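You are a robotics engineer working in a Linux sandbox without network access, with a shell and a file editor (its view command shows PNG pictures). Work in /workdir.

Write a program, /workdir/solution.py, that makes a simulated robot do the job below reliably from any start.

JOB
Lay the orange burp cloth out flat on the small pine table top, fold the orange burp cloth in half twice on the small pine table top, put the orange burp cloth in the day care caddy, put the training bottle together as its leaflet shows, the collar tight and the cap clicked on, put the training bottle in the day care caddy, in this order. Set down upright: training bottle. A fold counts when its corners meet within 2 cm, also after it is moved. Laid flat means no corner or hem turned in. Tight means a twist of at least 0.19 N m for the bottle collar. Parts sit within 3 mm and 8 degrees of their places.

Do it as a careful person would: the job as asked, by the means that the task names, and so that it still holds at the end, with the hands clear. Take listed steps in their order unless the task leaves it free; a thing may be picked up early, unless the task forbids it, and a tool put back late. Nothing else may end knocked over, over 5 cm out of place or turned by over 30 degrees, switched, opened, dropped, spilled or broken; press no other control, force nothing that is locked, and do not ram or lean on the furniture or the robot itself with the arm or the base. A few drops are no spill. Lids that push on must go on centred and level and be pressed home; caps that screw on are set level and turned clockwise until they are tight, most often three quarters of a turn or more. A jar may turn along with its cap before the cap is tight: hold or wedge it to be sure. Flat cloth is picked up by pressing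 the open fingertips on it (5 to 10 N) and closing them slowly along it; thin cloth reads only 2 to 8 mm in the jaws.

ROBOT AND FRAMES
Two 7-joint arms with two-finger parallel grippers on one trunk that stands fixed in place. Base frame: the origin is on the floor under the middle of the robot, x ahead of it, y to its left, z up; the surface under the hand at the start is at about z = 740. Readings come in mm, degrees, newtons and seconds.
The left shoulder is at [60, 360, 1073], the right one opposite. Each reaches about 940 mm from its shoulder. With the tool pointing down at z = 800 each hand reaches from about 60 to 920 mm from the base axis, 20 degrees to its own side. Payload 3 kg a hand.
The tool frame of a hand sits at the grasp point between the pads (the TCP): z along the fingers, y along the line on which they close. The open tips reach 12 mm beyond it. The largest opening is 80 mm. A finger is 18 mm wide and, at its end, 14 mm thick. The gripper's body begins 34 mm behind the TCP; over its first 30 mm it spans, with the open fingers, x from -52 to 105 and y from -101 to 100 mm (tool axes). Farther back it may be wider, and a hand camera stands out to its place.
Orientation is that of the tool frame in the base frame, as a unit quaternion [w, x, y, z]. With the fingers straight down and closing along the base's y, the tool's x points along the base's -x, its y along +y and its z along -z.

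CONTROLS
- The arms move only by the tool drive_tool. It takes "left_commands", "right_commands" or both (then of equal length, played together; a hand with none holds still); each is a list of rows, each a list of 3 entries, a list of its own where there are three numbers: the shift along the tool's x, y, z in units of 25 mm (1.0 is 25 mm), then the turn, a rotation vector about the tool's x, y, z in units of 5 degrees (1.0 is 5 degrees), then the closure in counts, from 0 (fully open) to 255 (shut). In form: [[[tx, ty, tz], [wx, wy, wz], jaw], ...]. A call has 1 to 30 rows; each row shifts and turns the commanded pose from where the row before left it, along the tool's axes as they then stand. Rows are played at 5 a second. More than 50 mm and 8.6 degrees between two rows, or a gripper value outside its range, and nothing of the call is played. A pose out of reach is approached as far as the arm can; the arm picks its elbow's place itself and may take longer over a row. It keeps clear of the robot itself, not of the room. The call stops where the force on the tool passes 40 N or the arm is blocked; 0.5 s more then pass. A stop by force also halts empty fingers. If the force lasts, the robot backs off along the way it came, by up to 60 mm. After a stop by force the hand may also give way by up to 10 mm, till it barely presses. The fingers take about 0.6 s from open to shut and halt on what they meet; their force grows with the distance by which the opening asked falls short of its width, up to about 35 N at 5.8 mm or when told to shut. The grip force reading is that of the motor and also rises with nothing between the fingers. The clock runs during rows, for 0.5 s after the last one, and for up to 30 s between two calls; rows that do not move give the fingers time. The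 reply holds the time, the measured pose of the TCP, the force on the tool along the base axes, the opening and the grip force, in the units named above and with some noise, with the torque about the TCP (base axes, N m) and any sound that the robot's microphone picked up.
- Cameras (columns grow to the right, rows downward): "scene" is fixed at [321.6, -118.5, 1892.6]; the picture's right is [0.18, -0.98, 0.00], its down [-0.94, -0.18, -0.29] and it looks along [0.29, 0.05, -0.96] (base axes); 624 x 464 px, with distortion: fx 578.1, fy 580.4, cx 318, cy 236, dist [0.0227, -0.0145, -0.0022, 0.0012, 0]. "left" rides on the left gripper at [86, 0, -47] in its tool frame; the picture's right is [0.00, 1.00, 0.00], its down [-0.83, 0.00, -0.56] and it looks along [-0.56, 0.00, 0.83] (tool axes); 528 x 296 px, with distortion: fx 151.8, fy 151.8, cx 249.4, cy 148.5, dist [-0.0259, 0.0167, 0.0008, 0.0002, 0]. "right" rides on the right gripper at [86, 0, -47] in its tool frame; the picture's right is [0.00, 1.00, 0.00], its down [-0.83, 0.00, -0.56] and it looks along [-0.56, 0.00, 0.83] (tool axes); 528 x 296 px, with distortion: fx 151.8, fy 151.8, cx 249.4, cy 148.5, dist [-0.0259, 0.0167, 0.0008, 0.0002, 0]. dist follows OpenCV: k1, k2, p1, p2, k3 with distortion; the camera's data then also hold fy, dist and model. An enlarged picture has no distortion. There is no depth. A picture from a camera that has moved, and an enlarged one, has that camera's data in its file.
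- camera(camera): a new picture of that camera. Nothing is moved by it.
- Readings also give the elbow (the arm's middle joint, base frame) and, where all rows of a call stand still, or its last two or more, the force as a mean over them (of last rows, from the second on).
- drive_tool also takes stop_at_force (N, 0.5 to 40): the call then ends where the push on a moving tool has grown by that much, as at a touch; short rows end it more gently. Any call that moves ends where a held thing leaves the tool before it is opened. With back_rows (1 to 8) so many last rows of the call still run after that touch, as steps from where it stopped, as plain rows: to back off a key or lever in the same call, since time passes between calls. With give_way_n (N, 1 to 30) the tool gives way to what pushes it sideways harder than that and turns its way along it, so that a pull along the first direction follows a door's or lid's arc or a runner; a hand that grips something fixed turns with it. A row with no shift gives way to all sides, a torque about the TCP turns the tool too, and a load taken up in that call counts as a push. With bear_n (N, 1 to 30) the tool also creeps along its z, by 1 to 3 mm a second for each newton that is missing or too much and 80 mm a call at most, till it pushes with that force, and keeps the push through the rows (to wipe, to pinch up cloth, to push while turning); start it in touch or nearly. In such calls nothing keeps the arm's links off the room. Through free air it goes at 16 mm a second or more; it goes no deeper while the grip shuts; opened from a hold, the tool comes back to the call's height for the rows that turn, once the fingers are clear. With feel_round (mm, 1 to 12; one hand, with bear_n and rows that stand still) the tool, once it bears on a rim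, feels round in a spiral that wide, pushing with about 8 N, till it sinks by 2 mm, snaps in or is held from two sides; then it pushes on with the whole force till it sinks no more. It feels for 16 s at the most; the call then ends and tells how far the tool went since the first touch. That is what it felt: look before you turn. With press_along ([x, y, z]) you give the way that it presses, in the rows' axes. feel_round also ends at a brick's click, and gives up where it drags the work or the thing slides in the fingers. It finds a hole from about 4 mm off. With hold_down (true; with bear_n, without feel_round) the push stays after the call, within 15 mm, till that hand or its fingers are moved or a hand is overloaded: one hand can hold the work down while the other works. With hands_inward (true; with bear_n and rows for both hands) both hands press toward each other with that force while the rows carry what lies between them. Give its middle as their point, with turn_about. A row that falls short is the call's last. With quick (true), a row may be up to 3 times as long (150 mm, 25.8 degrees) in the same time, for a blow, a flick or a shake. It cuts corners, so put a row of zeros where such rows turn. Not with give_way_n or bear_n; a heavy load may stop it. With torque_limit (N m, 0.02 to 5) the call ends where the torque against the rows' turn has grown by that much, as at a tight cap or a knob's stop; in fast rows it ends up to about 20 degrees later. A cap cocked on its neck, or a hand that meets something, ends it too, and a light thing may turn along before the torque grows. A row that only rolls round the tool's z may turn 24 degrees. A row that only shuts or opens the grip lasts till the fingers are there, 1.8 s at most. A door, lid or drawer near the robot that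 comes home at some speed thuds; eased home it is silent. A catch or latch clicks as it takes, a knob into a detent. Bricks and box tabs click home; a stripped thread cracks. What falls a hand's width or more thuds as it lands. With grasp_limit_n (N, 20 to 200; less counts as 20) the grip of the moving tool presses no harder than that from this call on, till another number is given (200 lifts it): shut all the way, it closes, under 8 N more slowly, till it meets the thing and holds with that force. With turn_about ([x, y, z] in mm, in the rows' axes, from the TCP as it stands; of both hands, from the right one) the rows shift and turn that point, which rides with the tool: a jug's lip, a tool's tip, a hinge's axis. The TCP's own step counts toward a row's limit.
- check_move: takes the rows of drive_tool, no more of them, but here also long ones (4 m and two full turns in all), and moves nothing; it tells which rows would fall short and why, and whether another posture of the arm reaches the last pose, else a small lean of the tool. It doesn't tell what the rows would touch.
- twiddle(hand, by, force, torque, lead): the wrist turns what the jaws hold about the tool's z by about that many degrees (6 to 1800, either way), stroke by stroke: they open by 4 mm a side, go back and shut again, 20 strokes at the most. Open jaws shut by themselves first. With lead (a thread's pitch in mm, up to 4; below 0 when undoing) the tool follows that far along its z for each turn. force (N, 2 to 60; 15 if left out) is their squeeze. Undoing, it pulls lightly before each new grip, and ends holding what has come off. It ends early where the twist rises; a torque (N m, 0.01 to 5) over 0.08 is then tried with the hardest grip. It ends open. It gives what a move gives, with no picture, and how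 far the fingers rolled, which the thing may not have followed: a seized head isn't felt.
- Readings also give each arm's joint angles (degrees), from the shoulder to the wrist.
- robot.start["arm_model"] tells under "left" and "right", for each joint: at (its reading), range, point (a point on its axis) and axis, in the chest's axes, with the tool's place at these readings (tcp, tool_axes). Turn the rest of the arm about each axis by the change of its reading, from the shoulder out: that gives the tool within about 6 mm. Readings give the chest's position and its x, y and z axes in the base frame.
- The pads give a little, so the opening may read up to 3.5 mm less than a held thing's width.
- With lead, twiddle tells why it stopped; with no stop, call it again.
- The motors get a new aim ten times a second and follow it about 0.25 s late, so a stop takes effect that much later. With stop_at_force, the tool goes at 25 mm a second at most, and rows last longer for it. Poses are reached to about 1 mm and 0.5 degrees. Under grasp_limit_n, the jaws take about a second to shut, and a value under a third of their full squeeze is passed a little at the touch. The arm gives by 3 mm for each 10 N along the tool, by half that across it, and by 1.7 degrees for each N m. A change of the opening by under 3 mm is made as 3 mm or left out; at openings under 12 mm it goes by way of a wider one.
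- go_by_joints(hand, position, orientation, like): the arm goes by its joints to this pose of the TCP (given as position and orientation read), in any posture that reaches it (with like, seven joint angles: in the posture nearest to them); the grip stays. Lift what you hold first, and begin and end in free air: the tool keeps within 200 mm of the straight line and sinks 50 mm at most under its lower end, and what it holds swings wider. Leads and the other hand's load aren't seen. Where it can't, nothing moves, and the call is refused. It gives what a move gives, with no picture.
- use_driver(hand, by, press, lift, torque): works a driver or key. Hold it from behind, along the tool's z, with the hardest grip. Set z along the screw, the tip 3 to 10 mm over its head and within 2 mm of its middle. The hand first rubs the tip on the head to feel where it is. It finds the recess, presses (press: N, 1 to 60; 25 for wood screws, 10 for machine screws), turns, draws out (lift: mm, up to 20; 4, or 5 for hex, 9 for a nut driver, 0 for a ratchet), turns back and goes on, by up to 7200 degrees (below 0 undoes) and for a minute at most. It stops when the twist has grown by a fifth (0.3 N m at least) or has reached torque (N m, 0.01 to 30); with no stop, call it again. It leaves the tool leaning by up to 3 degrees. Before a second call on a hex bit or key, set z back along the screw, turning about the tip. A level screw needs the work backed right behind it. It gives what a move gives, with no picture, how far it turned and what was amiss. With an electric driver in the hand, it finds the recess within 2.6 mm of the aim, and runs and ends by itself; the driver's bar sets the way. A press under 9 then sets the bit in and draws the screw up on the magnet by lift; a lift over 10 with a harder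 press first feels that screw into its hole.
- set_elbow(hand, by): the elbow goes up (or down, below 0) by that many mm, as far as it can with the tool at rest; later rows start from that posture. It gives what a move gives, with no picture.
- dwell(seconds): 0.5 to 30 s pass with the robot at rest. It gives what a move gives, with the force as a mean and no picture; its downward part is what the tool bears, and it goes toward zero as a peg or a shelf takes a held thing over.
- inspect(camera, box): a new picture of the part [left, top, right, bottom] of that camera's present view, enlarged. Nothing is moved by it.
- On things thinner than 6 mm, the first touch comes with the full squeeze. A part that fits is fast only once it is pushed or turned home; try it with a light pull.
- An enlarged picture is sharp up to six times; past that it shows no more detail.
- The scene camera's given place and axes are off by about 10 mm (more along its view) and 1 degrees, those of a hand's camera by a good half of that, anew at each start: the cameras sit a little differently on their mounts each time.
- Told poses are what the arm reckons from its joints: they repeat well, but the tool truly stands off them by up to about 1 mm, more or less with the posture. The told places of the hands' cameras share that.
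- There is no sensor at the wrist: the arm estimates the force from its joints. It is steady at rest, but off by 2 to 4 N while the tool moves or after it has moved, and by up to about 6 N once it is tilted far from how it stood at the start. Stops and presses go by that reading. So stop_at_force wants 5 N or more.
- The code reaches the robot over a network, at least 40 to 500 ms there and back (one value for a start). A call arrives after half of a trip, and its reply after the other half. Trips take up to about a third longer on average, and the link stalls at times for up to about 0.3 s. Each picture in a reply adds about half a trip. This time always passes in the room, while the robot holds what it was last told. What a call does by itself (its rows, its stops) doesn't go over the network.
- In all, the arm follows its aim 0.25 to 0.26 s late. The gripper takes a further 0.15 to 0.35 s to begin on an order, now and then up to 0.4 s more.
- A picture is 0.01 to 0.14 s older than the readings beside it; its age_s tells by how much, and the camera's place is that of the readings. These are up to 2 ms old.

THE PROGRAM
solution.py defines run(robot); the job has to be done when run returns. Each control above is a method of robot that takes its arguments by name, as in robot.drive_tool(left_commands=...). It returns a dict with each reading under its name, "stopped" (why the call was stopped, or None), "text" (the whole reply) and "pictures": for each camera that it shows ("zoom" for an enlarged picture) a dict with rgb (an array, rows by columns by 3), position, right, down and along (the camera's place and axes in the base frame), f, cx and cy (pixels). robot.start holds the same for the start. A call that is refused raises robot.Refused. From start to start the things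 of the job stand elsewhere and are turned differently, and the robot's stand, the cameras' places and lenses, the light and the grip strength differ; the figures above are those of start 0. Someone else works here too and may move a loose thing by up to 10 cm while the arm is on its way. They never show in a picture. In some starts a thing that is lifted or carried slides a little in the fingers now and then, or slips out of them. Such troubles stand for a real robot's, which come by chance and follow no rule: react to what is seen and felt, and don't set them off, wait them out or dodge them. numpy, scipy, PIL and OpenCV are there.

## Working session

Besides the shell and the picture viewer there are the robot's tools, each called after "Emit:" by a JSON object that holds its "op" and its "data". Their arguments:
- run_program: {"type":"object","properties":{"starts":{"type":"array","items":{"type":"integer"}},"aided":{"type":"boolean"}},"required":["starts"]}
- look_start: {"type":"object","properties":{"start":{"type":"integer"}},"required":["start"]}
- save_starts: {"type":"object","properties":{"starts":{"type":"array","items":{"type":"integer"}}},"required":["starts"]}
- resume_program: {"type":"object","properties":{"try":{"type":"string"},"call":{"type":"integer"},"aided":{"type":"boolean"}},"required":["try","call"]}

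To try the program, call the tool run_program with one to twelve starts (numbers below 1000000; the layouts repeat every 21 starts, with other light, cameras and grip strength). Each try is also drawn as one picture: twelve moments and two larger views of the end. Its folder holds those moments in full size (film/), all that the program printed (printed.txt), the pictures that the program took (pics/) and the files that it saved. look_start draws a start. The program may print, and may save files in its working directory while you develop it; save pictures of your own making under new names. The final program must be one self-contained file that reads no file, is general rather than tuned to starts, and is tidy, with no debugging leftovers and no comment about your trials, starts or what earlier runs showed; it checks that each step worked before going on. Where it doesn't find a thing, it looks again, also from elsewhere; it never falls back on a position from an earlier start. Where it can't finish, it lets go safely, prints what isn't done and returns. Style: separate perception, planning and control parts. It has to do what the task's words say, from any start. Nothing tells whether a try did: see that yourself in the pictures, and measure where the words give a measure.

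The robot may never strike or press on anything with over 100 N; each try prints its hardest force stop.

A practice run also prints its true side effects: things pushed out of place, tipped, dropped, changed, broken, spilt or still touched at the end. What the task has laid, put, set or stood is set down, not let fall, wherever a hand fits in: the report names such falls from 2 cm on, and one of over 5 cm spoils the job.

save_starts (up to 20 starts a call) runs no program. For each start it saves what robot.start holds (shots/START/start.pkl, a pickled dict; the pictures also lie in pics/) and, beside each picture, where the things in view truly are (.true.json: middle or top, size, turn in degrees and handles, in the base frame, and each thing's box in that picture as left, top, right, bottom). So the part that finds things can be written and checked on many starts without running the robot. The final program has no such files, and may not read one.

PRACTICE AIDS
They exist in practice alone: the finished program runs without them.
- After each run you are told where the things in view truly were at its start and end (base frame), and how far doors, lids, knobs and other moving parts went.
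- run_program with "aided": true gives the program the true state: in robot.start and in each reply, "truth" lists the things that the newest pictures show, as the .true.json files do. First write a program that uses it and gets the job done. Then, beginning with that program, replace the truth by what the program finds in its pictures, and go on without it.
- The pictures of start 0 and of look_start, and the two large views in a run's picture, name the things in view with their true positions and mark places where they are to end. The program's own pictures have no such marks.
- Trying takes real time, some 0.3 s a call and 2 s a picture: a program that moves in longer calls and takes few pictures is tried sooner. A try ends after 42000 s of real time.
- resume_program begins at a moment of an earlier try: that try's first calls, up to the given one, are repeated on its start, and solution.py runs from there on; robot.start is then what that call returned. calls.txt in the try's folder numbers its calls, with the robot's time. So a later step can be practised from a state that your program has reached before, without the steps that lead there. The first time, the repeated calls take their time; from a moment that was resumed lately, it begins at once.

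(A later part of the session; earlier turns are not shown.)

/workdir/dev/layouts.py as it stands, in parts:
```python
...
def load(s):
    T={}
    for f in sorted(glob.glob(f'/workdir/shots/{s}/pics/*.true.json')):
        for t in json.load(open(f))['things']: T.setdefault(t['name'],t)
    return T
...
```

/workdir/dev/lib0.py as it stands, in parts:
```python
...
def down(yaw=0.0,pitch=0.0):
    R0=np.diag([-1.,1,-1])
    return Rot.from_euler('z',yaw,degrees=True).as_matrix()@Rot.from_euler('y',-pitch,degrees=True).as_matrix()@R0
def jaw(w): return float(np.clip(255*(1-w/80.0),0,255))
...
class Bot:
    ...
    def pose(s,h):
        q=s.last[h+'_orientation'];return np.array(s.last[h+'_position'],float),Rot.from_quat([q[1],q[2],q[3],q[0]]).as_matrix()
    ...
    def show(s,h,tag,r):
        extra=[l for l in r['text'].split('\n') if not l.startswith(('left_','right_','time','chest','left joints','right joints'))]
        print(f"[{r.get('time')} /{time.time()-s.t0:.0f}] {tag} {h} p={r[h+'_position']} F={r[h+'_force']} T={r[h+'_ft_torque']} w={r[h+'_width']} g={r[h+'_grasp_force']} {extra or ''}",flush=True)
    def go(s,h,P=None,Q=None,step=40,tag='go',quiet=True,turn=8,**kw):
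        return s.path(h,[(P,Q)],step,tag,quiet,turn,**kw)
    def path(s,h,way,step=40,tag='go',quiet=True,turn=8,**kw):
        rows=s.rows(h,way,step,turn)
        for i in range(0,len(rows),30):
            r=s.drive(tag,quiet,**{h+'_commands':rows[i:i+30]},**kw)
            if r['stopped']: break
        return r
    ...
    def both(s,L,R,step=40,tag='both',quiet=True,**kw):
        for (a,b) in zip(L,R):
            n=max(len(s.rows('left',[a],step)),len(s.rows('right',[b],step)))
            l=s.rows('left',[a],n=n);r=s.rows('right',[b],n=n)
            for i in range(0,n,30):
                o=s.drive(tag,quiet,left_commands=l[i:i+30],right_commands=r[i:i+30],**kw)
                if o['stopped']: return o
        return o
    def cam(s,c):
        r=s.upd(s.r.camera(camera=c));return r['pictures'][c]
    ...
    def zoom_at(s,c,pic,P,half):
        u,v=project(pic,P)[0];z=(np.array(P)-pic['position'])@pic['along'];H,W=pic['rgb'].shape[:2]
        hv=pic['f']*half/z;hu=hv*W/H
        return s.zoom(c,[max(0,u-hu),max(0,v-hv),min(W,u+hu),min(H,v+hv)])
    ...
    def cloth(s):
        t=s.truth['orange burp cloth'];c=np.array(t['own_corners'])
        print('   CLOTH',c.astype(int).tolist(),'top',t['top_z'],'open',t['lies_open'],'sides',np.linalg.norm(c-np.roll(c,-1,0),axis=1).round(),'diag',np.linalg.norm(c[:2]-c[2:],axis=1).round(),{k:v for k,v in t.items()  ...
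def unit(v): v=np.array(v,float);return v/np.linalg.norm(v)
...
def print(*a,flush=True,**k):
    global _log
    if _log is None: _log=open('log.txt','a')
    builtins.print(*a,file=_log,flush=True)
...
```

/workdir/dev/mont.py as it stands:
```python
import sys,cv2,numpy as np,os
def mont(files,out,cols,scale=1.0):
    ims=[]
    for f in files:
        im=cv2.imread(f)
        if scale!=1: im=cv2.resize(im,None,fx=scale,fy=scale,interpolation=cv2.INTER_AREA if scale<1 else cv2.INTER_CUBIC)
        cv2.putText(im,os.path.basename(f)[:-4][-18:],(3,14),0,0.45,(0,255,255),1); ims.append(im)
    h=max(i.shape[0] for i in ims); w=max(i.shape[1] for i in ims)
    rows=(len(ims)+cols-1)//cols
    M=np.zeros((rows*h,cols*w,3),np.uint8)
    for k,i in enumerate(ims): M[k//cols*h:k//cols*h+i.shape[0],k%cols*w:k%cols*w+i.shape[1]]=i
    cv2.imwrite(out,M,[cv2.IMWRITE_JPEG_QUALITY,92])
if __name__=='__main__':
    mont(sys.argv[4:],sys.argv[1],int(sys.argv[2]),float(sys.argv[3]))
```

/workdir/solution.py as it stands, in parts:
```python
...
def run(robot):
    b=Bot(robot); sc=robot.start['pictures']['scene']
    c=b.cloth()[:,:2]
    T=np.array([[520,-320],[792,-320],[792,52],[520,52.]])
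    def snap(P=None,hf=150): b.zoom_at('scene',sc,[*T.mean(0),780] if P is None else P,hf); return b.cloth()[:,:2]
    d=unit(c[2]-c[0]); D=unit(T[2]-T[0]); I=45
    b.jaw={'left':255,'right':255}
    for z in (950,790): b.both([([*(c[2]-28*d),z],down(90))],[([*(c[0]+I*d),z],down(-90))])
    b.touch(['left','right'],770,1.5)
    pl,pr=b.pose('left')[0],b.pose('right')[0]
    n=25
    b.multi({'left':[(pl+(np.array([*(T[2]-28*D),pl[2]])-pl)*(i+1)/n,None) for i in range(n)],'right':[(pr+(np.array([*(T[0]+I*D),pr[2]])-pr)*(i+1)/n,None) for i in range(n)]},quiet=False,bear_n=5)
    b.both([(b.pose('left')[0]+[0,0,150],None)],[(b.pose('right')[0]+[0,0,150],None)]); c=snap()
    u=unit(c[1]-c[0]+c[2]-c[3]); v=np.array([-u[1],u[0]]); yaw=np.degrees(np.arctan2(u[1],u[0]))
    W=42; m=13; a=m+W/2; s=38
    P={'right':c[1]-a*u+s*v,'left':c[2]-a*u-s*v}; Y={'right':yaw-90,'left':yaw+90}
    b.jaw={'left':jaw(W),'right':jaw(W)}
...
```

View /workdir/view/a.jpg

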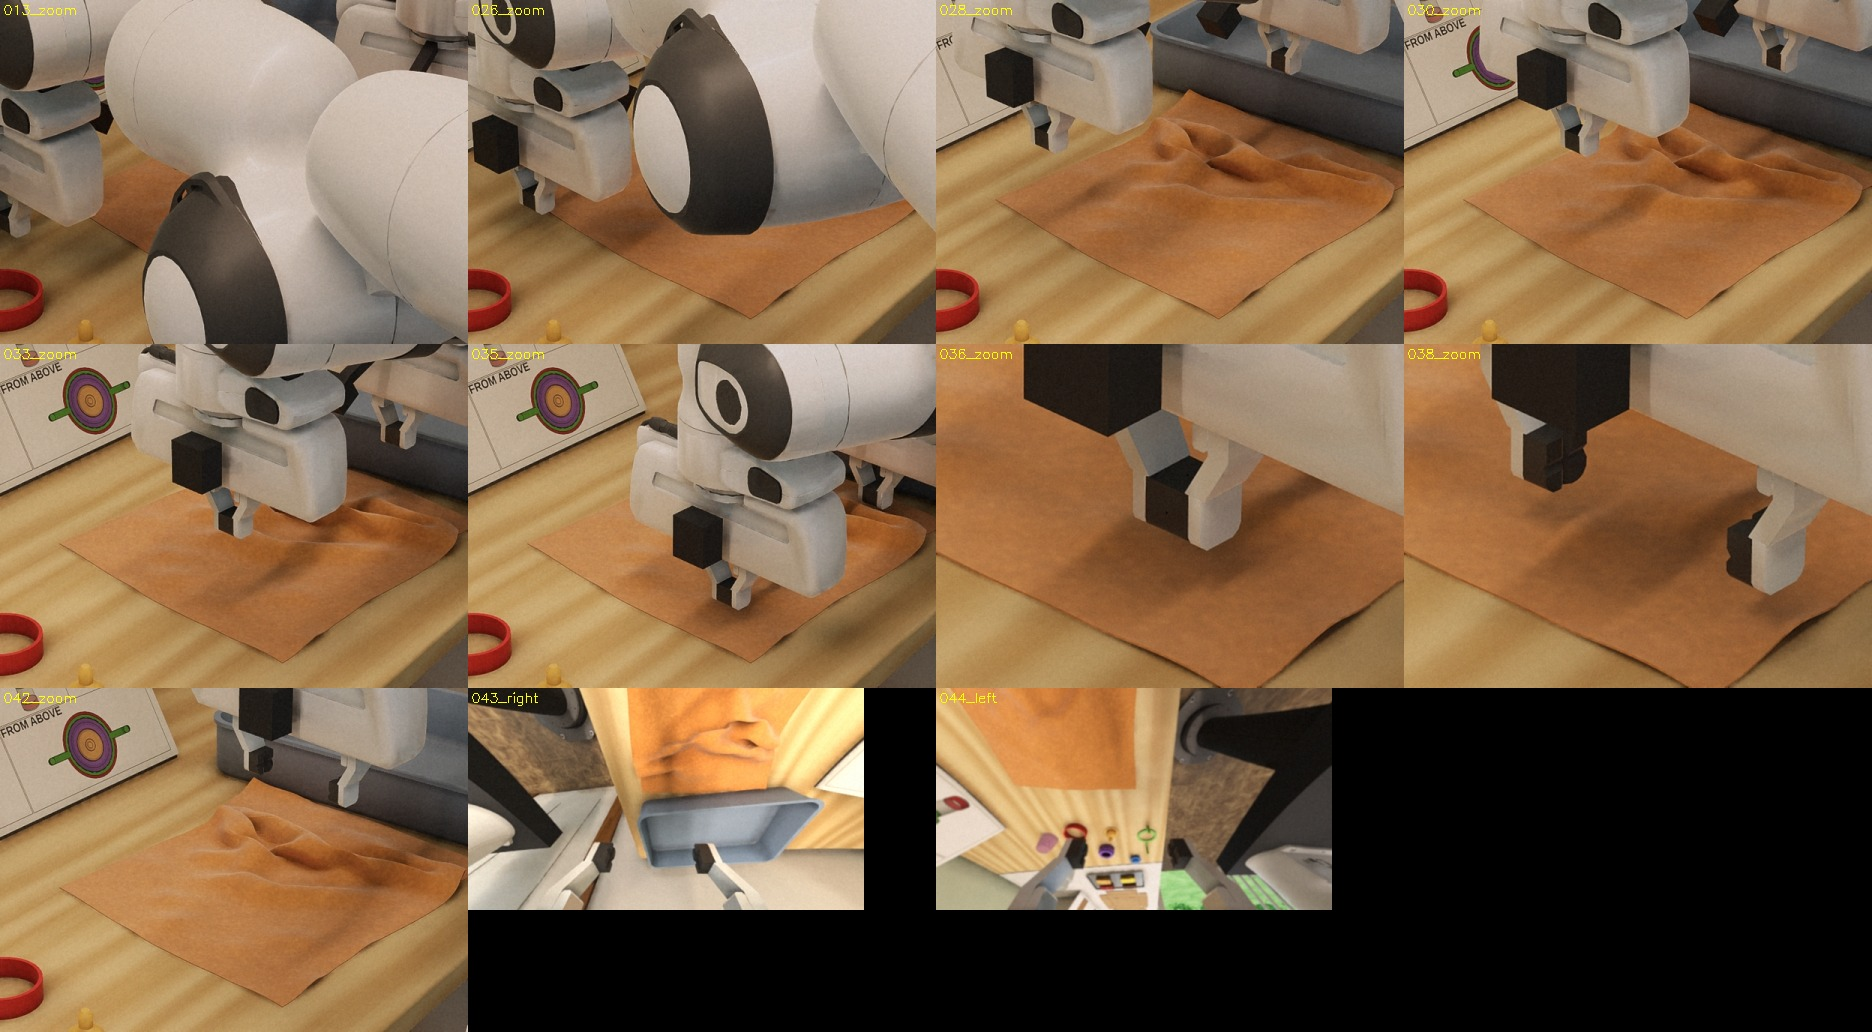

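```bash
cd /workdir; python3 -c "
import pickle,numpy as np
for s in range(0,21,1):
    d=pickle.load(open(f'shots/{s}/start.pkl','rb'))
    if s==0:
        print(d.keys()); 
        for k,v in d['arm_model']['left'].items(): print(k,v)
    m=d['arm_model']
    print(s,d['chest position'],d['chest axes'][0],[m[h]['joints'][1]['point'] for h in ('left','right')] if 'joints' in m['left'] else '',d['left_position'],d['right_position'])
"
```

```text
dict_keys(['stopped', 'text', 'time', 'left_position', 'left_orientation', 'left_force', 'left_ft_torque', 'left_width', 'left_grasp_force', 'left_joint angles', 'left_elbow', 'right_position', 'right_orientation', 'right_force', 'right_ft_torque', 'right_width', 'right_grasp_force', 'right_joint angles', 'right_elbow', 'chest position', 'chest axes', 'pictures', 'arm_model'])
at [9.03, -13.29, 6.5, 132.41, 1.7, 60.82, 14.55]
range [[-164.0, 164.0], [-99.0, 99.0], [-164.0, 164.0], [6.0, 174.0], [-164.0, 164.0], [-33.0, 179.0], [-209.0, 119.0]]
point [[60.0, 360.0, 0.0], [60.0, 360.0, 0.0], [-11.7, 371.4, 307.5], [65.6, 349.7, 326.4], [428.4, 253.1, 211.0], [428.4, 253.1, 211.0], [513.6, 231.1, 104.0]]
axis [[0.0, 0.0, -1.0], [0.157, 0.9876, 0.0], [0.2269, -0.0361, -0.9732], [0.2648, 0.964, 0.026], [-0.845, 0.2189, 0.4878], [0.2508, 0.968, 0.0], [0.0004, -0.0001, 1.0]]
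slides [False, False, False, False, False, False, False]
tcp [513.5, 231.1, 4.0]
tool_axes [[-1.0, -0.0003, 0.0004], [-0.0003, 1.0, 0.0001], [-0.0004, 0.0001, -1.0]]
0 [0.0, -0.0, 1073.0] [1.0, 0.0004, 0.0]  [513.3, 231.3, 1077.0] [593.5, -281.9, 1034.5]
1 [0.0, -0.1, 1073.1] [1.0, 0.0004, 0.0]  [605.0, 311.1, 1113.9] [601.9, -186.5, 1026.1]
2 [0.1, 0.0, 1073.0] [1.0, 0.0004, 0.0]  [332.2, 679.5, 1038.0] [533.7, -186.1, 1018.7]
3 [0.0, -0.1, 1072.9] [1.0, 0.0, 0.0]  [513.7, 247.0, 1020.3] [476.7, -210.1, 1121.0]
4 [-0.1, -0.0, 1073.0] [1.0, 0.0004, 0.0]  [526.6, 256.0, 1101.5] [612.9, -252.2, 1085.5]
5 [0.1, 0.2, 1073.0] [1.0, 0.0004, 0.0]  [611.2, 264.4, 1085.9] [550.7, -186.8, 1114.1]
6 [0.1, 0.1, 1073.2] [1.0, 0.0, 0.0]  [473.9, 249.2, 1110.0] [513.2, -178.9, 1040.6]
7 [0.1, 0.0, 1072.9] [1.0, 0.0004, 0.0]  [566.4, 282.5, 1080.5] [647.9, -231.2, 1016.3]
8 [0.0, -0.1, 1073.0] [1.0, 0.0004, 0.0]  [600.4, 258.6, 1085.5] [508.7, -206.3, 1067.4]
9 [0.2, 0.0, 1073.0] [1.0, 0.0, 0.0]  [481.8, 329.5, 1041.2] [642.5, -199.3, 1111.9]
10 [0.0, -0.0, 1073.0] [1.0, 0.0, 0.0]  [551.1, 205.1, 1035.3] [463.0, -262.8, 1098.7]
11 [0.0, 0.0, 1072.9] [1.0, 0.0004, 0.0]  [582.0, 304.8, 1119.5] [640.4, -255.5, 1020.2]
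12 [-0.1, -0.0, 1073.0] [1.0, 0.0, 0.0]  [477.5, 199.4, 1069.8] [500.8, -215.2, 1107.4]
13 [0.1, 0.3, 1073.1] [1.0, 0.0, 0.0]  [540.3, 324.7, 1054.9] [561.9, -175.0, 1098.6]
14 [0.1, 0.1, 1072.9] [1.0, 0.0, 0.0]  [494.6, 274.8, 1081.3] [550.8, -257.8, 1118.7]
15 [-0.1, -0.0, 1072.9] [1.0, 0.0004, 0.0]  [579.3, 321.9, 1085.3] [640.9, -237.6, 1059.0]
16 [-0.1, 0.0, 1073.0] [1.0, 0.0004, 0.0]  [586.5, 228.3, 1076.4] [641.0, -226.7, 1045.8]
17 [0.0, -0.0, 1073.1] [1.0, 0.0, 0.0]  [594.8, 323.3, 1112.3] [568.3, -121.3, 1019.5]
18 [0.0, -0.1, 1072.9] [1.0, 0.0004, 0.0]  [595.2, 223.8, 1089.0] [572.4, -169.9, 1069.5]
19 [-0.0, 0.0, 1073.0] [1.0, 0.0004, 0.0]  [548.8, 311.3, 1061.5] [627.9, -242.2, 1024.1]
20 [0.0, 0.0, 1073.0] [1.0, 0.0004, 0.0]  [495.1, 218.8, 1119.6] [591.1, -332.0, 1050.9]
```

```bash
cd /workdir; cat >> dev/lib0.py <<'EOF'
SH={'left':np.array([60,360,1073.]),'right':np.array([60,-360,1073.])}
def stretch(h,P,R):
    z=R[:,2];w=np.array(P)-207*z-SH[h];r=w-(w@z)*z
    return np.linalg.norm(w-88*unit(r))
def lean(h,Ps,R,lim=703):
    far=max(Ps,key=lambda P:stretch(h,P,R)); r=unit([*(np.array(far)-SH[h])[:2],0]); ax=np.cross(r,[0,0,1])
    for a in range(0,26):
        Q=Rot.from_rotvec(np.radians(a)*ax).as_matrix()@R
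        if all(stretch(h,P,Q)<lim for P in Ps): break
    print('lean',a); return Q
EOF
python3 - <<'EOF'
import re
s=open('/workdir/solution.py').read()
s=s.replace("for z in (950,790): b.both([([*(c[2]-28*d),z],down(90))],[([*(c[0]+I*d),z],down(-90))])","RL=lean('left',[[*(c[2]-28*d),750],[*(T[2]-28*D),750]],down(90))\n    for z in (950,790): b.both([([*(c[2]-28*d),z],RL)],[([*(c[0]+I*d),z],down(-90))])")
s=s.replace("T=np.array([[520,-320],[792,-320],[792,52],[520,52.]])","T=np.array([[490,-315],[762,-315],[762,57],[490,57.]])")
s=s.replace("b.touch(['left','right'],770,1.5)","b.touch(['left','right'],765,1.5)")
open('/workdir/solution.py','w').write(s)
EOF
cat > dev/show.sh <<'EOF'
#!/bin/bash
# usage: show.sh cols scale [glob]
cd /workdir; R=$(ls -d runs/* | tail -1); echo $R; cut -c1-${W:-190} $R/log.txt | tail -${N:-60}
python3 dev/mont.py view/a.jpg ${1:-4} ${2:-0.7} $(ls $R/pics/${3:-*zoom}.png | tail -${M:-16})
EOF
chmod +x dev/show.sh
```

```text
(no output)
```

Emit:
{"op": "run_program", "data": {"starts": [8], "aided": true}}

```text
start 8: the program ran to its end; ended at 52 s after 36 calls; force stops 0; side effects: none; picture: runs/016_start8/film.png
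truly, at the start (base frame, mm): orange burp cloth middle [720.0, -158.0, 751.0], its own corners [[638.0, -267.0, 741.0], [879.0, -307.0, 746.0], [805.0, -46.0, 741.0], [561.0, -9.0, 742.0]], 60% lying open; small pine table top top [810.0, -132.0, 740.0], turned 90.0 degrees; day caddy top [670.0, -445.0, 744.0], turned -90.0 degrees; training bottle middle [792.0, 252.0, 789.0], turned -177.0 degrees; name band middle [716.0, 109.0, 749.0], turned 138.0 degrees; handle ring middle [508.0, 159.0, 757.0], turned -93.0 degrees; air vent middle [553.0, 281.0, 751.0], turned 30.0 degrees; bottle nipple middle [613.0, 128.0, 758.0], turned 6.0 degrees; bottle collar middle [646.0, 211.0, 752.0], turned -45.0 degrees; travel cap middle [815.0, 132.0, 761.0], turned 134.0 degrees; lemon bar middle [600.0, 433.0, 754.0], turned -89.0 degrees; chocolate chip blondie middle [710.0, 433.0, 754.0], turned -93.0 degrees; small baking sheet middle [655.0, 470.0, 746.0], turned -90.0 degrees; fudge brownie middle [600.0, 508.0, 754.0], turned -87.0 degrees; day care caddy middle [670.0, -445.0, 770.0], turned -90.0 degrees; raspberry bar middle [710.0, 508.0, 754.0], turned -91.0 degrees
truly, at the end (base frame, mm): orange burp cloth middle [592.0, -126.0, 744.0], its own corners [[502.0, -300.0, 741.0], [556.0, -307.0, 742.0], [644.0, 52.0, 741.0], [569.0, 64.0, 741.0]], 42% lying open; small pine table top top [810.0, -132.0, 740.0], turned 90.0 degrees; day caddy top [670.0, -445.0, 744.0], turned -90.0 degrees; training bottle middle [792.0, 252.0, 789.0], turned -177.0 degrees; name band middle [716.0, 109.0, 749.0], turned 138.0 degrees; handle ring middle [508.0, 159.0, 757.0], turned -93.0 degrees; air vent middle [553.0, 281.0, 751.0], turned 30.0 degrees; bottle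 nipple middle [613.0, 128.0, 758.0], turned 6.0 degrees; bottle collar middle [646.0, 211.0, 752.0], turned -45.0 degrees; travel cap middle [815.0, 132.0, 761.0], turned 134.0 degrees; day care caddy middle [670.0, -445.0, 770.0], turned -90.0 degrees; lemon bar middle [600.0, 433.0, 754.0], turned -89.0 degrees
```

```bash
/workdir/dev/show.sh 3 0.8
```

```text
runs/016_start8
   CLOTH [[638, -267, 741], [879, -307, 746], [805, -46, 741], [561, -9, 742]] top 776.0 open 0.6 sides [244. 271. 247. 269.] diag [277. 436.] {}
lean 23
[8.3/14] touch left [790.9, -69.7, 759.2] F=[0.7, 1.0, -1.0] w=0.0 g=26.5 ['stopped in row 7 (left hand): the force on the tool changed by as much']
[12.1/27] touch right [665.8, -230.9, 753.0] F=[0.9, 0.2, 1.5] w=0.0 g=26.4 ['stopped in row 10 (right hand): the force on the tool changed by as mu']
[13.3/32] press left [790.9, -69.8, 759.1] F=[0.5, 0.8, 0.5] w=0.0 g=26.7 
[13.3/32] press right [665.9, -230.9, 752.8] F=[0.0, 0.1, 4.9] w=0.0 g=26.3 
[19.0/52] multi left [748.9, 29.6, 759.0] F=[2.2, -2.8, 10.0] w=0.0 g=26.2 
[19.0/52] multi right [515.9, -277.4, 753.1] F=[3.4, -0.1, 3.9] w=0.0 g=26.9 
   CLOTH [[479, -304, 741], [752, -326, 741], [764, 48, 754], [512, 50, 741]] top 761.0 open 0.9 sides [274. 374. 252. 356.] diag [453. 446.] {}
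[28.3/67] touch left [728.6, 12.2, 754.1] F=[0.9, -0.4, 1.2] w=42.0 g=0.1 ['stopped in row 7 (left hand): the force on the tool changed by as much']
[31.4/77] touch right [719.8, -286.3, 752.9] F=[1.3, -0.2, 1.4] w=41.4 g=0.1 ['stopped in row 8 (right hand): the force on the tool changed by as muc']
[32.7/82] multi left [729.1, 11.5, 753.8] F=[-0.8, 0.7, 6.7] w=42.0 g=0.1 
[32.7/82] multi right [720.2, -286.3, 752.7] F=[-0.3, -0.5, 6.1] w=41.7 g=0.5 
[36.2/94] multi left [729.2, 11.5, 754.1] F=[-0.4, -0.2, 7.7] w=1.8 g=34.0 
[36.2/94] multi right [720.4, -286.1, 753.0] F=[1.5, 0.7, 6.1] w=2.1 g=33.8 
   CLOTH [[499, -309, 741], [730, -324, 741], [762, 46, 752], [538, 59, 741]] top 771.0 open 0.82 sides [231. 372. 225. 370.] diag [442. 428.] {}
[39.6/109] multi left [694.3, 13.5, 834.4] F=[1.9, -1.0, -0.9] w=1.8 g=34.1 
[39.6/109] multi right [678.6, -283.2, 833.4] F=[0.7, -0.4, 1.3] w=2.1 g=34.0 
   CLOTH [[505, -304, 741], [687, -321, 809], [711, 47, 787], [537, 59, 741]] top 840.0 open 0.64 sides [195. 369. 180. 364.] diag [410. 414.] {}
[41.6/117] multi left [650.6, 15.2, 843.1] F=[2.2, 0.0, 0.2] w=1.8 g=34.0 
[41.6/117] multi right [627.4, -279.0, 844.0] F=[2.9, 0.0, 1.2] w=2.1 g=33.8 
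   CLOTH [[505, -304, 741], [635, -317, 818], [671, 47, 797], [537, 59, 741]] top 850.0 open 0.49 sides [152. 366. 146. 364.] diag [392. 396.] {}
[43.4/126] multi left [611.2, 17.9, 820.8] F=[0.9, -0.6, 0.8] w=1.8 g=34.2 
[43.4/126] multi right [579.5, -274.8, 820.3] F=[2.8, 1.2, 1.5] w=2.1 g=33.8 
   CLOTH [[505, -304, 741], [587, -313, 794], [632, 49, 774], [537, 59, 741]] top 826.0 open 0.45 sides [ 98. 365. 101. 364.] diag [377. 379.] {}
[45.5/135] multi left [591.9, 18.2, 765.2] F=[1.3, -1.4, 1.5] w=1.8 g=34.0 
[45.5/135] multi right [556.0, -274.3, 764.0] F=[2.7, 0.4, 1.6] w=2.1 g=34.3 
   CLOTH [[503, -303, 741], [567, -312, 742], [611, 53, 753], [537, 58, 741]] top 771.0 open 0.42 sides [ 65. 368.  75. 363.] diag [372. 371.] {}
   CLOTH [[503, -303, 741], [567, -312, 742], [611, 53, 753], [537, 58, 741]] top 771.0 open 0.42 sides [ 65. 368.  75. 363.] diag [372. 371.] {}
[47.5/144] multi left [591.3, 18.5, 765.2] F=[1.2, -0.4, 0.8] w=69.6 g=0.1 
[47.5/144] multi right [556.0, -274.2, 764.2] F=[2.7, 0.3, 1.4] w=69.9 g=0.0 
   CLOTH [[502, -299, 741], [556, -307, 742], [644, 49, 741], [569, 64, 741]] top 760.0 open 0.42 sides [ 55. 367.  76. 369.] diag [376. 371.] {}
   CLOTH [[502, -300, 741], [556, -307, 742], [644, 52, 741], [569, 64, 741]] top 761.0 open 0.42 sides [ 54. 370.  76. 370.] diag [380. 371.] {}
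```

View /workdir/view/a.jpg

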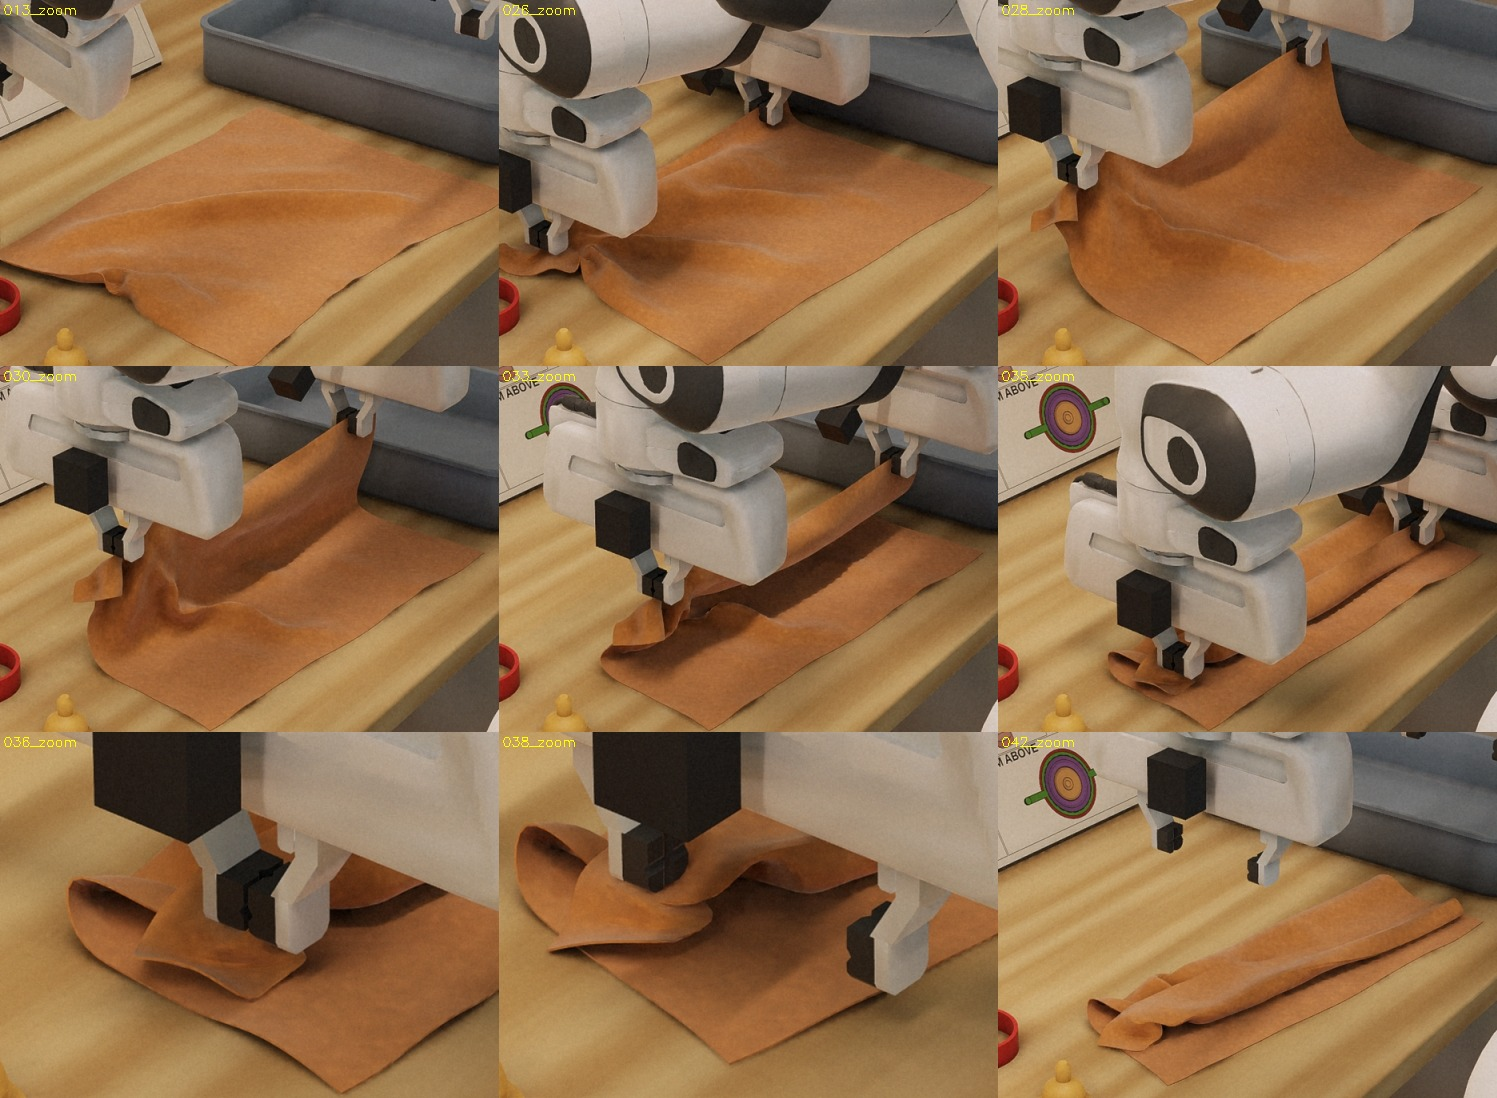

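```bash
cd /workdir; cat >> dev/lib0.py <<'EOF'
def _drag(s,moves,z0=765,up=120,F=5):
    """moves: hand->(from,to,yaw)"""
    hs=list(moves)
    for h in hs: s.jaw[h]=255
    for z in (900,790): s.many({h:([*moves[h][0],z],down(moves[h][2])) for h in hs})
    s.touch(hs,z0,1.5)
    p={h:s.pose(h)[0] for h in hs}; n=int(max(3,max(np.linalg.norm(moves[h][1]-p[h][:2]) for h in hs)/6))
    s.multi({h:[(p[h]+(np.array([*moves[h][1],p[h][2]])-p[h])*(i+1)/n,None) for i in range(n)] for h in hs},quiet=False,bear_n=F)
    s.many({h:(s.pose(h)[0]+[0,0,up],None) for h in hs})
def _many(s,goal,step=40,**kw):
    if len(goal)==2: return s.both([goal['left']],[goal['right']],step,**kw)
    for h,(P,Q) in goal.items(): return s.go(h,P,Q,step,**kw)
Bot.drag=_drag;Bot.many=_many
def lay(top,dirn,L,z1,brush=60,n=16,run=1.15):
    """from hanging: list of points; top = TCP at which the hem just touches"""
    d=np.array([*dirn,0.]);top=np.array(top,float);H=top[2]-z1
    W=[top+[0,0,12]+d*0]+[top+[0,0,12]+(d*brush-[0,0,24])*(i+1)/5 for i in range(5)]
    a=W[-1]; H=a[2]-z1
    return W+[a+(d*H*run-np.array([0,0,H]))*(i+1)/n for i in range(n)]
EOF
cat > solution.py <<'EOF'
import sys; sys.path.insert(0,'/workdir/dev')
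from lib0 import *
def run(robot):
    b=Bot(robot); sc=robot.start['pictures']['scene']
    c=b.cloth()[:,:2]
    T=np.array([[505,-315],[777,-315],[777,57],[505,57.]])
    def snap(P=None,hf=170): b.zoom_at('scene',sc,[*T.mean(0),790] if P is None else P,hf); return b.cloth()[:,:2]
    D=unit(T[2]-T[0]); N=np.array([-D[1],D[0]]); off=(T.mean(0)-(c[0]+c[2])/2)@N; print('off',off)
    e=unit(c[3]-c[1]); p=c[3]-28*e
    b.drag({'left':(p,p+e*off/(e@N),90)}); c=snap()
    d=unit(c[2]-c[0]); I=45
    b.drag({'left':(c[2]-28*d,T[2]-28*D,90),'right':(c[0]+I*d,T[0]+I*D,-90)}); c=snap()
    u=unit(c[1]-c[0]+c[2]-c[3]); v=np.array([-u[1],u[0]]); yaw=np.degrees(np.arctan2(u[1],u[0]))
    W=42; s=55
    P={'right':(c[1]+c[0])/2+s*v,'left':(c[2]+c[3])/2-s*v}; Y={'right':yaw-90,'left':yaw+90}
    b.jaw={'left':jaw(W),'right':jaw(W)}
    for z in (900,775): b.both([([*P['left'],z],down(Y['left']))],[([*P['right'],z],down(Y['right']))],step=25)
    b.pinch2(['left','right'],W)
    p0={h:b.pose(h)[0] for h in P}
    L=136-W/2
    b.many({h:(p0[h]+[0,0,L*.6],None) for h in P},12); snap()
    b.many({h:(p0[h]+[0,0,L+15],None) for h in P},12); snap()
    way={h:lay(p0[h]+[*(-60*u),L],u,L,762) for h in P}
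    b.many({h:(way[h][0]+[0,0,5],None) for h in P},12)
    for a,z in ((0,6),(6,14),(14,22)):
        b.multi({h:[(q,down(Y[h])) for q in way[h][a:z]] for h in P},quiet=False); snap()
    b.multi({h:[(None,None)]*2 for h in P},[20,40],quiet=False)
    snap(b.pose('left')[0]-[0,0,10],60)
    b.many({h:(b.pose(h)[0]+[0,0,150],None) for h in P},20); snap()
EOF
```

```text
(no output)
```

Emit:
{"op": "run_program", "data": {"starts": [8], "aided": true}}

```text
start 8: the program ran to its end; ended at 65 s after 41 calls; force stops 2, the hardest at 40 N; side effects: none; picture: runs/017_start8/film.png
truly, at the start (base frame, mm): orange burp cloth middle [720.0, -158.0, 751.0], its own corners [[638.0, -267.0, 741.0], [879.0, -307.0, 746.0], [805.0, -46.0, 741.0], [561.0, -9.0, 742.0]], 60% lying open; small pine table top top [810.0, -132.0, 740.0], turned 90.0 degrees; day caddy top [670.0, -445.0, 744.0], turned -90.0 degrees; training bottle middle [792.0, 252.0, 789.0], turned -177.0 degrees; name band middle [716.0, 109.0, 749.0], turned 138.0 degrees; handle ring middle [508.0, 159.0, 757.0], turned -93.0 degrees; air vent middle [553.0, 281.0, 751.0], turned 30.0 degrees; bottle nipple middle [613.0, 128.0, 758.0], turned 6.0 degrees; bottle collar middle [646.0, 211.0, 752.0], turned -45.0 degrees; travel cap middle [815.0, 132.0, 761.0], turned 134.0 degrees; lemon bar middle [600.0, 433.0, 754.0], turned -89.0 degrees; chocolate chip blondie middle [710.0, 433.0, 754.0], turned -93.0 degrees; small baking sheet middle [655.0, 470.0, 746.0], turned -90.0 degrees; fudge brownie middle [600.0, 508.0, 754.0], turned -87.0 degrees; day care caddy middle [670.0, -445.0, 770.0], turned -90.0 degrees; raspberry bar middle [710.0, 508.0, 754.0],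 turned -91.0 degrees
truly, at the end (base frame, mm): orange burp cloth middle [669.0, -70.0, 744.0], its own corners [[567.0, -275.0, 741.0], [826.0, -213.0, 741.0], [761.0, 51.0, 741.0], [508.0, 72.0, 741.0]], 78% lying open; small pine table top top [810.0, -132.0, 740.0], turned 90.0 degrees; day caddy top [670.0, -445.0, 744.0], turned -90.0 degrees; training bottle middle [792.0, 252.0, 789.0], turned -177.0 degrees; name band middle [716.0, 109.0, 749.0], turned 138.0 degrees; handle ring middle [508.0, 159.0, 757.0], turned -93.0 degrees; air vent middle [553.0, 281.0, 751.0], turned 30.0 degrees; bottle nipple middle [613.0, 128.0, 758.0], turned 6.0 degrees; bottle collar middle [646.0, 211.0, 752.0], turned -45.0 degrees; travel cap middle [815.0, 132.0, 761.0], turned 134.0 degrees; bottle leaflet middle [995.0, -149.0, 873.0], turned -94.0 degrees; day care caddy middle [670.0, -445.0, 770.0], turned -90.0 degrees; chocolate chip blondie middle [710.0, 433.0, 754.0], turned -93.0 degrees
```

```bash
/workdir/dev/show.sh 3 0.8
```

```text
runs/017_start8
   CLOTH [[638, -267, 741], [879, -307, 746], [805, -46, 741], [561, -9, 742]] top 776.0 open 0.6 sides [244. 271. 247. 269.] diag [277. 436.] {}
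off 81.2136210568113
[8.3/11] touch left [582.8, -27.7, 754.4] F=[0.8, 0.5, 1.0] w=0.0 g=26.8 ['stopped in row 11 (left hand): the force on the tool changed by as muc']
[9.5/14] press left [582.8, -27.5, 754.3] F=[0.4, -0.3, 3.9] w=0.0 g=26.6 
[12.8/23] multi left [521.9, 28.0, 753.9] F=[1.5, -2.0, 3.8] w=0.0 g=26.4 
   CLOTH [[588, -297, 741], [845, -270, 741], [759, -11, 741], [502, 44, 741]] top 777.0 open 0.8 sides [258. 273. 263. 352.] diag [333. 465.] {}
[22.3/39] touch left [745.3, -36.1, 755.4] F=[1.6, -0.3, -0.2] w=0.0 g=26.7 ['stopped in row 10 (left hand): the force on the tool changed by as muc']
[26.1/52] touch right [611.5, -258.6, 753.1] F=[2.0, -0.3, 1.3] w=0.0 g=27.0 ['stopped in row 11 (right hand): the force on the tool changed by as mu']
[27.4/57] press left [745.3, -36.2, 755.1] F=[-0.9, -0.1, 1.8] w=0.0 g=26.6 
[27.4/57] press right [611.6, -258.5, 752.8] F=[1.1, -0.9, 5.6] w=0.0 g=26.0 
[30.6/69] multi left [760.5, 31.4, 755.1] F=[-0.1, -4.9, 3.5] w=0.0 g=26.5 
[30.6/69] multi right [532.7, -277.8, 753.1] F=[4.2, 2.3, 4.6] w=0.0 g=26.7 
   CLOTH [[539, -264, 741], [810, -222, 741], [768, 47, 741], [513, 67, 741]] top 768.0 open 0.75 sides [274. 272. 256. 332.] diag [386. 414.] {}
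[34.7/75] both left [656.2, 18.2, 900.6] F=[0.3, 0.2, 0.1] w=42.0 g=0.0 ['stopped in row 7 (left hand): the force on the tool passed its limit a']
[34.7/75] both right [664.2, -190.8, 898.1] F=[1.6, 1.0, 0.2] w=41.4 g=0.0 ['stopped in row 7 (left hand): the force on the tool passed its limit a']
[39.3/85] touch left [658.4, 14.8, 761.4] F=[1.1, -0.1, -0.7] w=42.0 g=0.0 ['stopped in row 5 (left hand): the force on the tool changed by as much']
[42.0/92] touch right [660.6, -195.6, 753.4] F=[0.8, -0.3, 2.5] w=41.4 g=0.0 ['stopped in row 6 (right hand): the force on the tool changed by as muc']
[43.2/95] multi left [659.2, 14.6, 756.7] F=[0.6, 2.2, 3.4] w=42.0 g=0.1 
[43.2/95] multi right [660.9, -195.9, 753.0] F=[-0.4, 0.0, 7.7] w=41.7 g=0.4 
[47.7/111] multi left [659.2, 13.6, 754.2] F=[1.6, 0.3, 8.5] w=0.0 g=21.1 
[47.7/111] multi right [661.0, -195.4, 752.9] F=[0.7, -0.1, 6.9] w=0.0 g=25.8 
   CLOTH [[567, -275, 741], [826, -213, 741], [761, 51, 741], [508, 72, 741]] top 769.0 open 0.78 sides [266. 272. 254. 352.] diag [379. 427.] {}
   CLOTH [[567, -275, 741], [826, -213, 741], [761, 51, 741], [508, 72, 741]] top 769.0 open 0.78 sides [266. 272. 254. 352.] diag [379. 427.] {}
[55.6/122] multi left [663.1, 16.0, 860.6] F=[10.3, 3.2, 2.0] w=0.0 g=20.7 
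[55.6/122] multi right [657.3, -195.4, 853.9] F=[-9.3, -2.7, -0.4] w=0.0 g=26.6 
   CLOTH [[567, -275, 741], [826, -213, 741], [761, 51, 741], [508, 72, 741]] top 769.0 open 0.78 sides [266. 272. 254. 352.] diag [379. 427.] {}
[58.0/125] multi left [717.3, 16.6, 811.8] F=[20.2, 3.9, 3.7] w=0.0 g=21.4 
[58.0/125] multi right [711.1, -195.1, 805.8] F=[-19.0, -4.5, -2.3] w=0.0 g=26.4 
   CLOTH [[567, -275, 741], [826, -213, 741], [761, 51, 741], [508, 72, 741]] top 769.0 open 0.78 sides [266. 272. 254. 352.] diag [379. 427.] {}
[60.5/130] multi left [769.7, 18.8, 765.7] F=[31.6, 4.0, 3.3] w=0.0 g=21.1 
[60.5/130] multi right [764.2, -193.2, 757.5] F=[-29.8, -3.8, -0.3] w=0.0 g=26.9 
   CLOTH [[567, -275, 741], [826, -213, 741], [761, 51, 741], [508, 72, 741]] top 769.0 open 0.78 sides [266. 272. 254. 352.] diag [379. 427.] {}
[62.5/136] multi left [769.8, 19.3, 766.1] F=[31.7, 3.5, 2.6] w=39.9 g=0.1 
[62.5/136] multi right [764.4, -192.9, 758.2] F=[-30.0, -3.4, -0.9] w=39.9 g=0.2 
   CLOTH [[567, -275, 741], [826, -213, 741], [761, 51, 741], [508, 72, 741]] top 769.0 open 0.78 sides [266. 272. 254. 352.] diag [379. 427.] {}
[64.6/141] both left [766.3, 20.1, 859.1] F=[-0.3, 0.4, -0.6] w=39.9 g=0.1 ['stopped in row 7 (right hand): the force on the tool passed its limit ']
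[64.6/141] both right [768.6, -193.8, 851.0] F=[0.7, -1.3, -2.0] w=39.9 g=0.0 ['stopped in row 7 (right hand): the force on the tool passed its limit ']
   CLOTH [[567, -275, 741], [826, -213, 741], [761, 51, 741], [508, 72, 741]] top 769.0 open 0.78 sides [266. 272. 254. 352.] diag [379. 427.] {}
```

View /workdir/view/a.jpg

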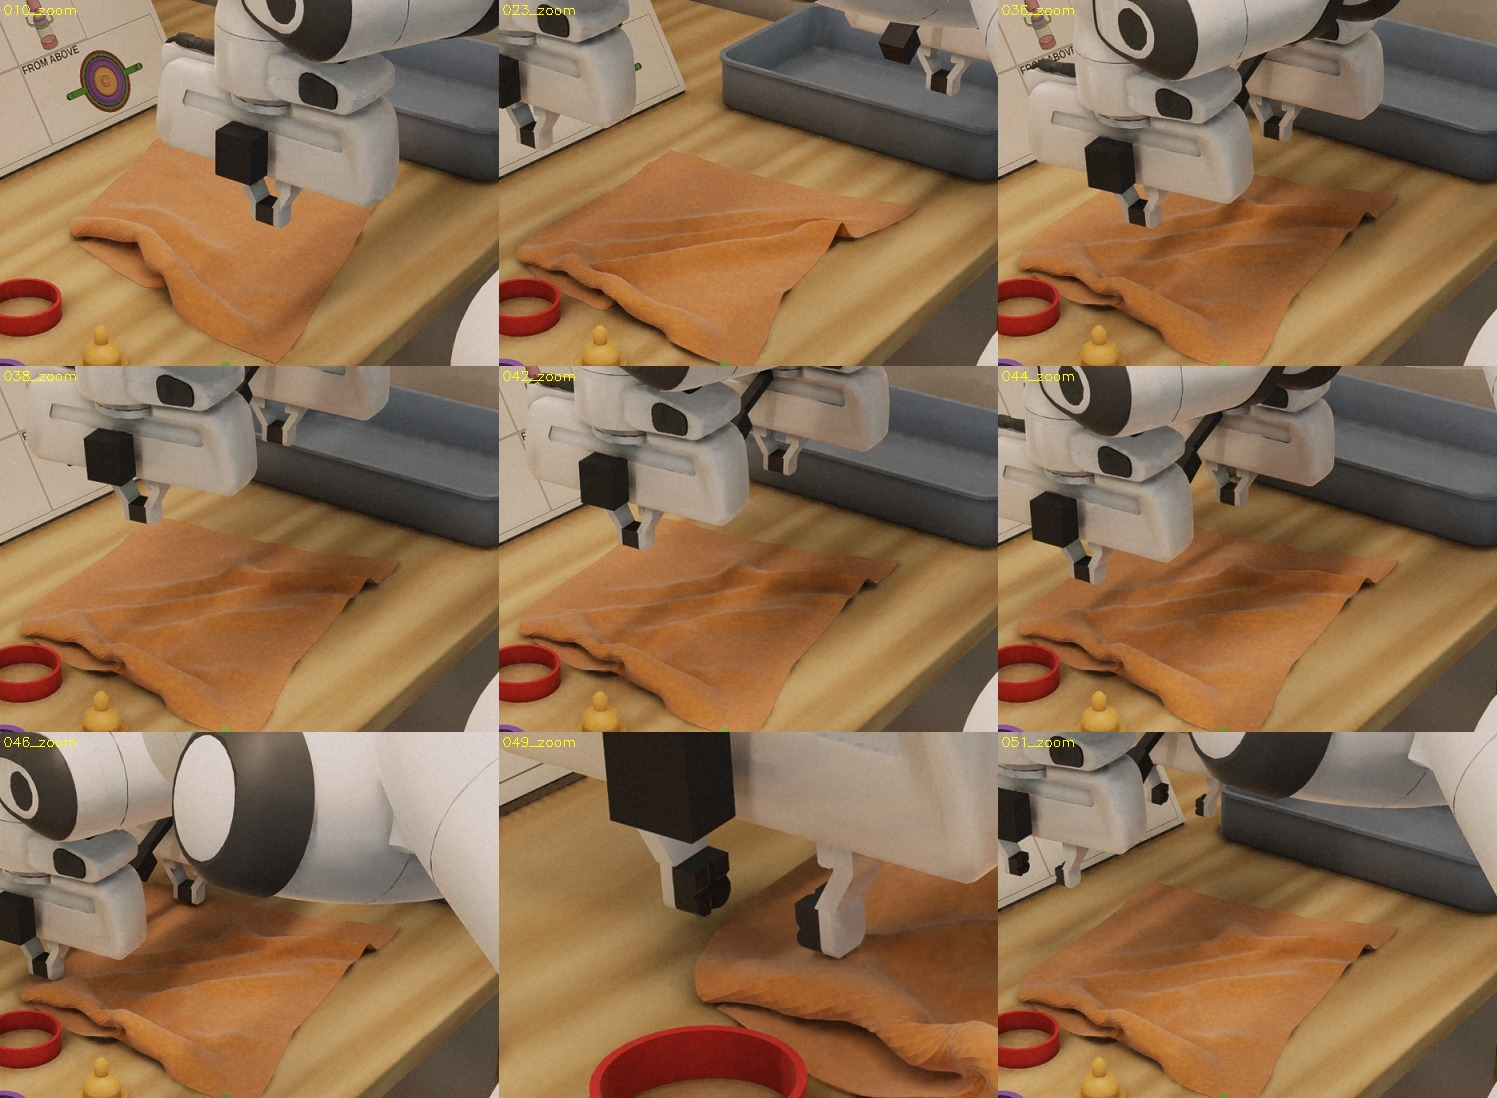

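```bash
cd /workdir; cat > solution.py <<'EOF'
import sys; sys.path.insert(0,'/workdir/dev')
from lib0 import *
def run(robot):
    b=Bot(robot); sc=b.cam('scene')
    def snap(P=None,hf=170): b.zoom_at('scene',sc,[610,-60,790] if P is None else P,hf); return b.cloth()[:,:2]
    c=snap()
    u=unit(c[1]-c[0]+c[2]-c[3]); v=np.array([-u[1],u[0]]); yaw=np.degrees(np.arctan2(u[1],u[0]))
    W=42; s=50
    P={'right':(c[1]+c[0])/2+s*v,'left':(c[2]+c[3])/2-s*v}; Y={'right':yaw-90,'left':yaw+90}
    b.jaw={'left':jaw(W),'right':jaw(W)}
    for z in (900,775): b.both([([*P['left'],z],down(Y['left']))],[([*P['right'],z],down(Y['right']))],step=25)
    b.pinch2(['left','right'],W)
    p0={h:b.pose(h)[0] for h in P}
    L=136-W/2
    b.many({h:(p0[h]+[0,0,L*.6],None) for h in P},12); snap()
    b.many({h:(p0[h]+[0,0,L+15],None) for h in P},12); snap()
    way={h:lay(p0[h]+[*(-90*u),L],u,L,762) for h in P}
    b.many({h:(way[h][0]+[0,0,5],None) for h in P},12)
    for a,z in ((0,6),(6,14),(14,22)):
        b.multi({h:[(q,down(Y[h])) for q in way[h][a:z]] for h in P},quiet=False); snap()
    b.multi({h:[(None,None)]*2 for h in P},[20,40],quiet=False)
    snap(b.pose('left')[0]-[0,0,10],60)
    b.many({h:(b.pose(h)[0]+[0,0,150],None) for h in P},20); snap()
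EOF
```

```text
(no output)
```

Emit:
{"op": "resume_program", "data": {"try": "013_start15", "call": 10, "aided": true}}

```text
start 15: the program ran to its end; ended at 54 s after 25 calls; force stops 0; side effects: none; picture: runs/018_start15/film.png
truly, at the start (base frame, mm): orange burp cloth middle [606.0, -102.0, 751.0], its own corners [[505.0, -196.0, 741.0], [737.0, -275.0, 746.0], [709.0, -6.0, 741.0], [475.0, 71.0, 742.0]], 59% lying open; small pine table top top [760.0, -82.0, 740.0], turned 90.0 degrees; day caddy top [620.0, -395.0, 744.0], turned -90.0 degrees; training bottle middle [621.0, 231.0, 789.0], turned 8.0 degrees; name band middle [774.0, 111.0, 749.0], turned 20.0 degrees; handle ring middle [487.0, 285.0, 757.0], turned -90.0 degrees; air vent middle [473.0, 146.0, 751.0], turned 128.0 degrees; bottle nipple middle [608.0, 148.0, 758.0], turned 151.0 degrees; bottle collar middle [636.0, 323.0, 752.0], turned -114.0 degrees; travel cap middle [807.0, 231.0, 761.0], turned -62.0 degrees; day care caddy middle [620.0, -395.0, 770.0], turned -90.0 degrees; lemon bar middle [550.0, 483.0, 754.0], turned -89.0 degrees; chocolate chip blondie middle [660.0, 483.0, 754.0], turned -93.0 degrees; small baking sheet middle [605.0, 520.0, 746.0], turned -90.0 degrees; fudge brownie middle [550.0, 558.0, 754.0], turned -87.0 degrees; raspberry bar middle [660.0, 558.0, 754.0], turned -91.0 degrees
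truly, at the end (base frame, mm): orange burp cloth middle [632.0, -61.0, 743.0], its own corners [[568.0, -247.0, 741.0], [574.0, -251.0, 741.0], [581.0, 121.0, 741.0], [561.0, 122.0, 741.0]], 49% lying open; small pine table top top [760.0, -82.0, 740.0], turned 90.0 degrees; day caddy top [620.0, -395.0, 744.0], turned -90.0 degrees; training bottle middle [621.0, 231.0, 789.0], turned 8.0 degrees; name band middle [775.0, 112.0, 749.0], turned 19.0 degrees; handle ring middle [487.0, 285.0, 757.0], turned -90.0 degrees; air vent middle [473.0, 146.0, 751.0], turned 128.0 degrees; bottle nipple middle [608.0, 148.0, 758.0], turned 151.0 degrees; bottle collar middle [636.0, 323.0, 752.0], turned -114.0 degrees; travel cap middle [807.0, 231.0, 761.0], turned -62.0 degrees; day care caddy middle [620.0, -395.0, 770.0], turned -90.0 degrees; bottle leaflet middle [960.0, -11.0, 873.0], turned -90.0 degrees; chocolate chip blondie middle [660.0, 483.0, 754.0], turned -93.0 degrees
```

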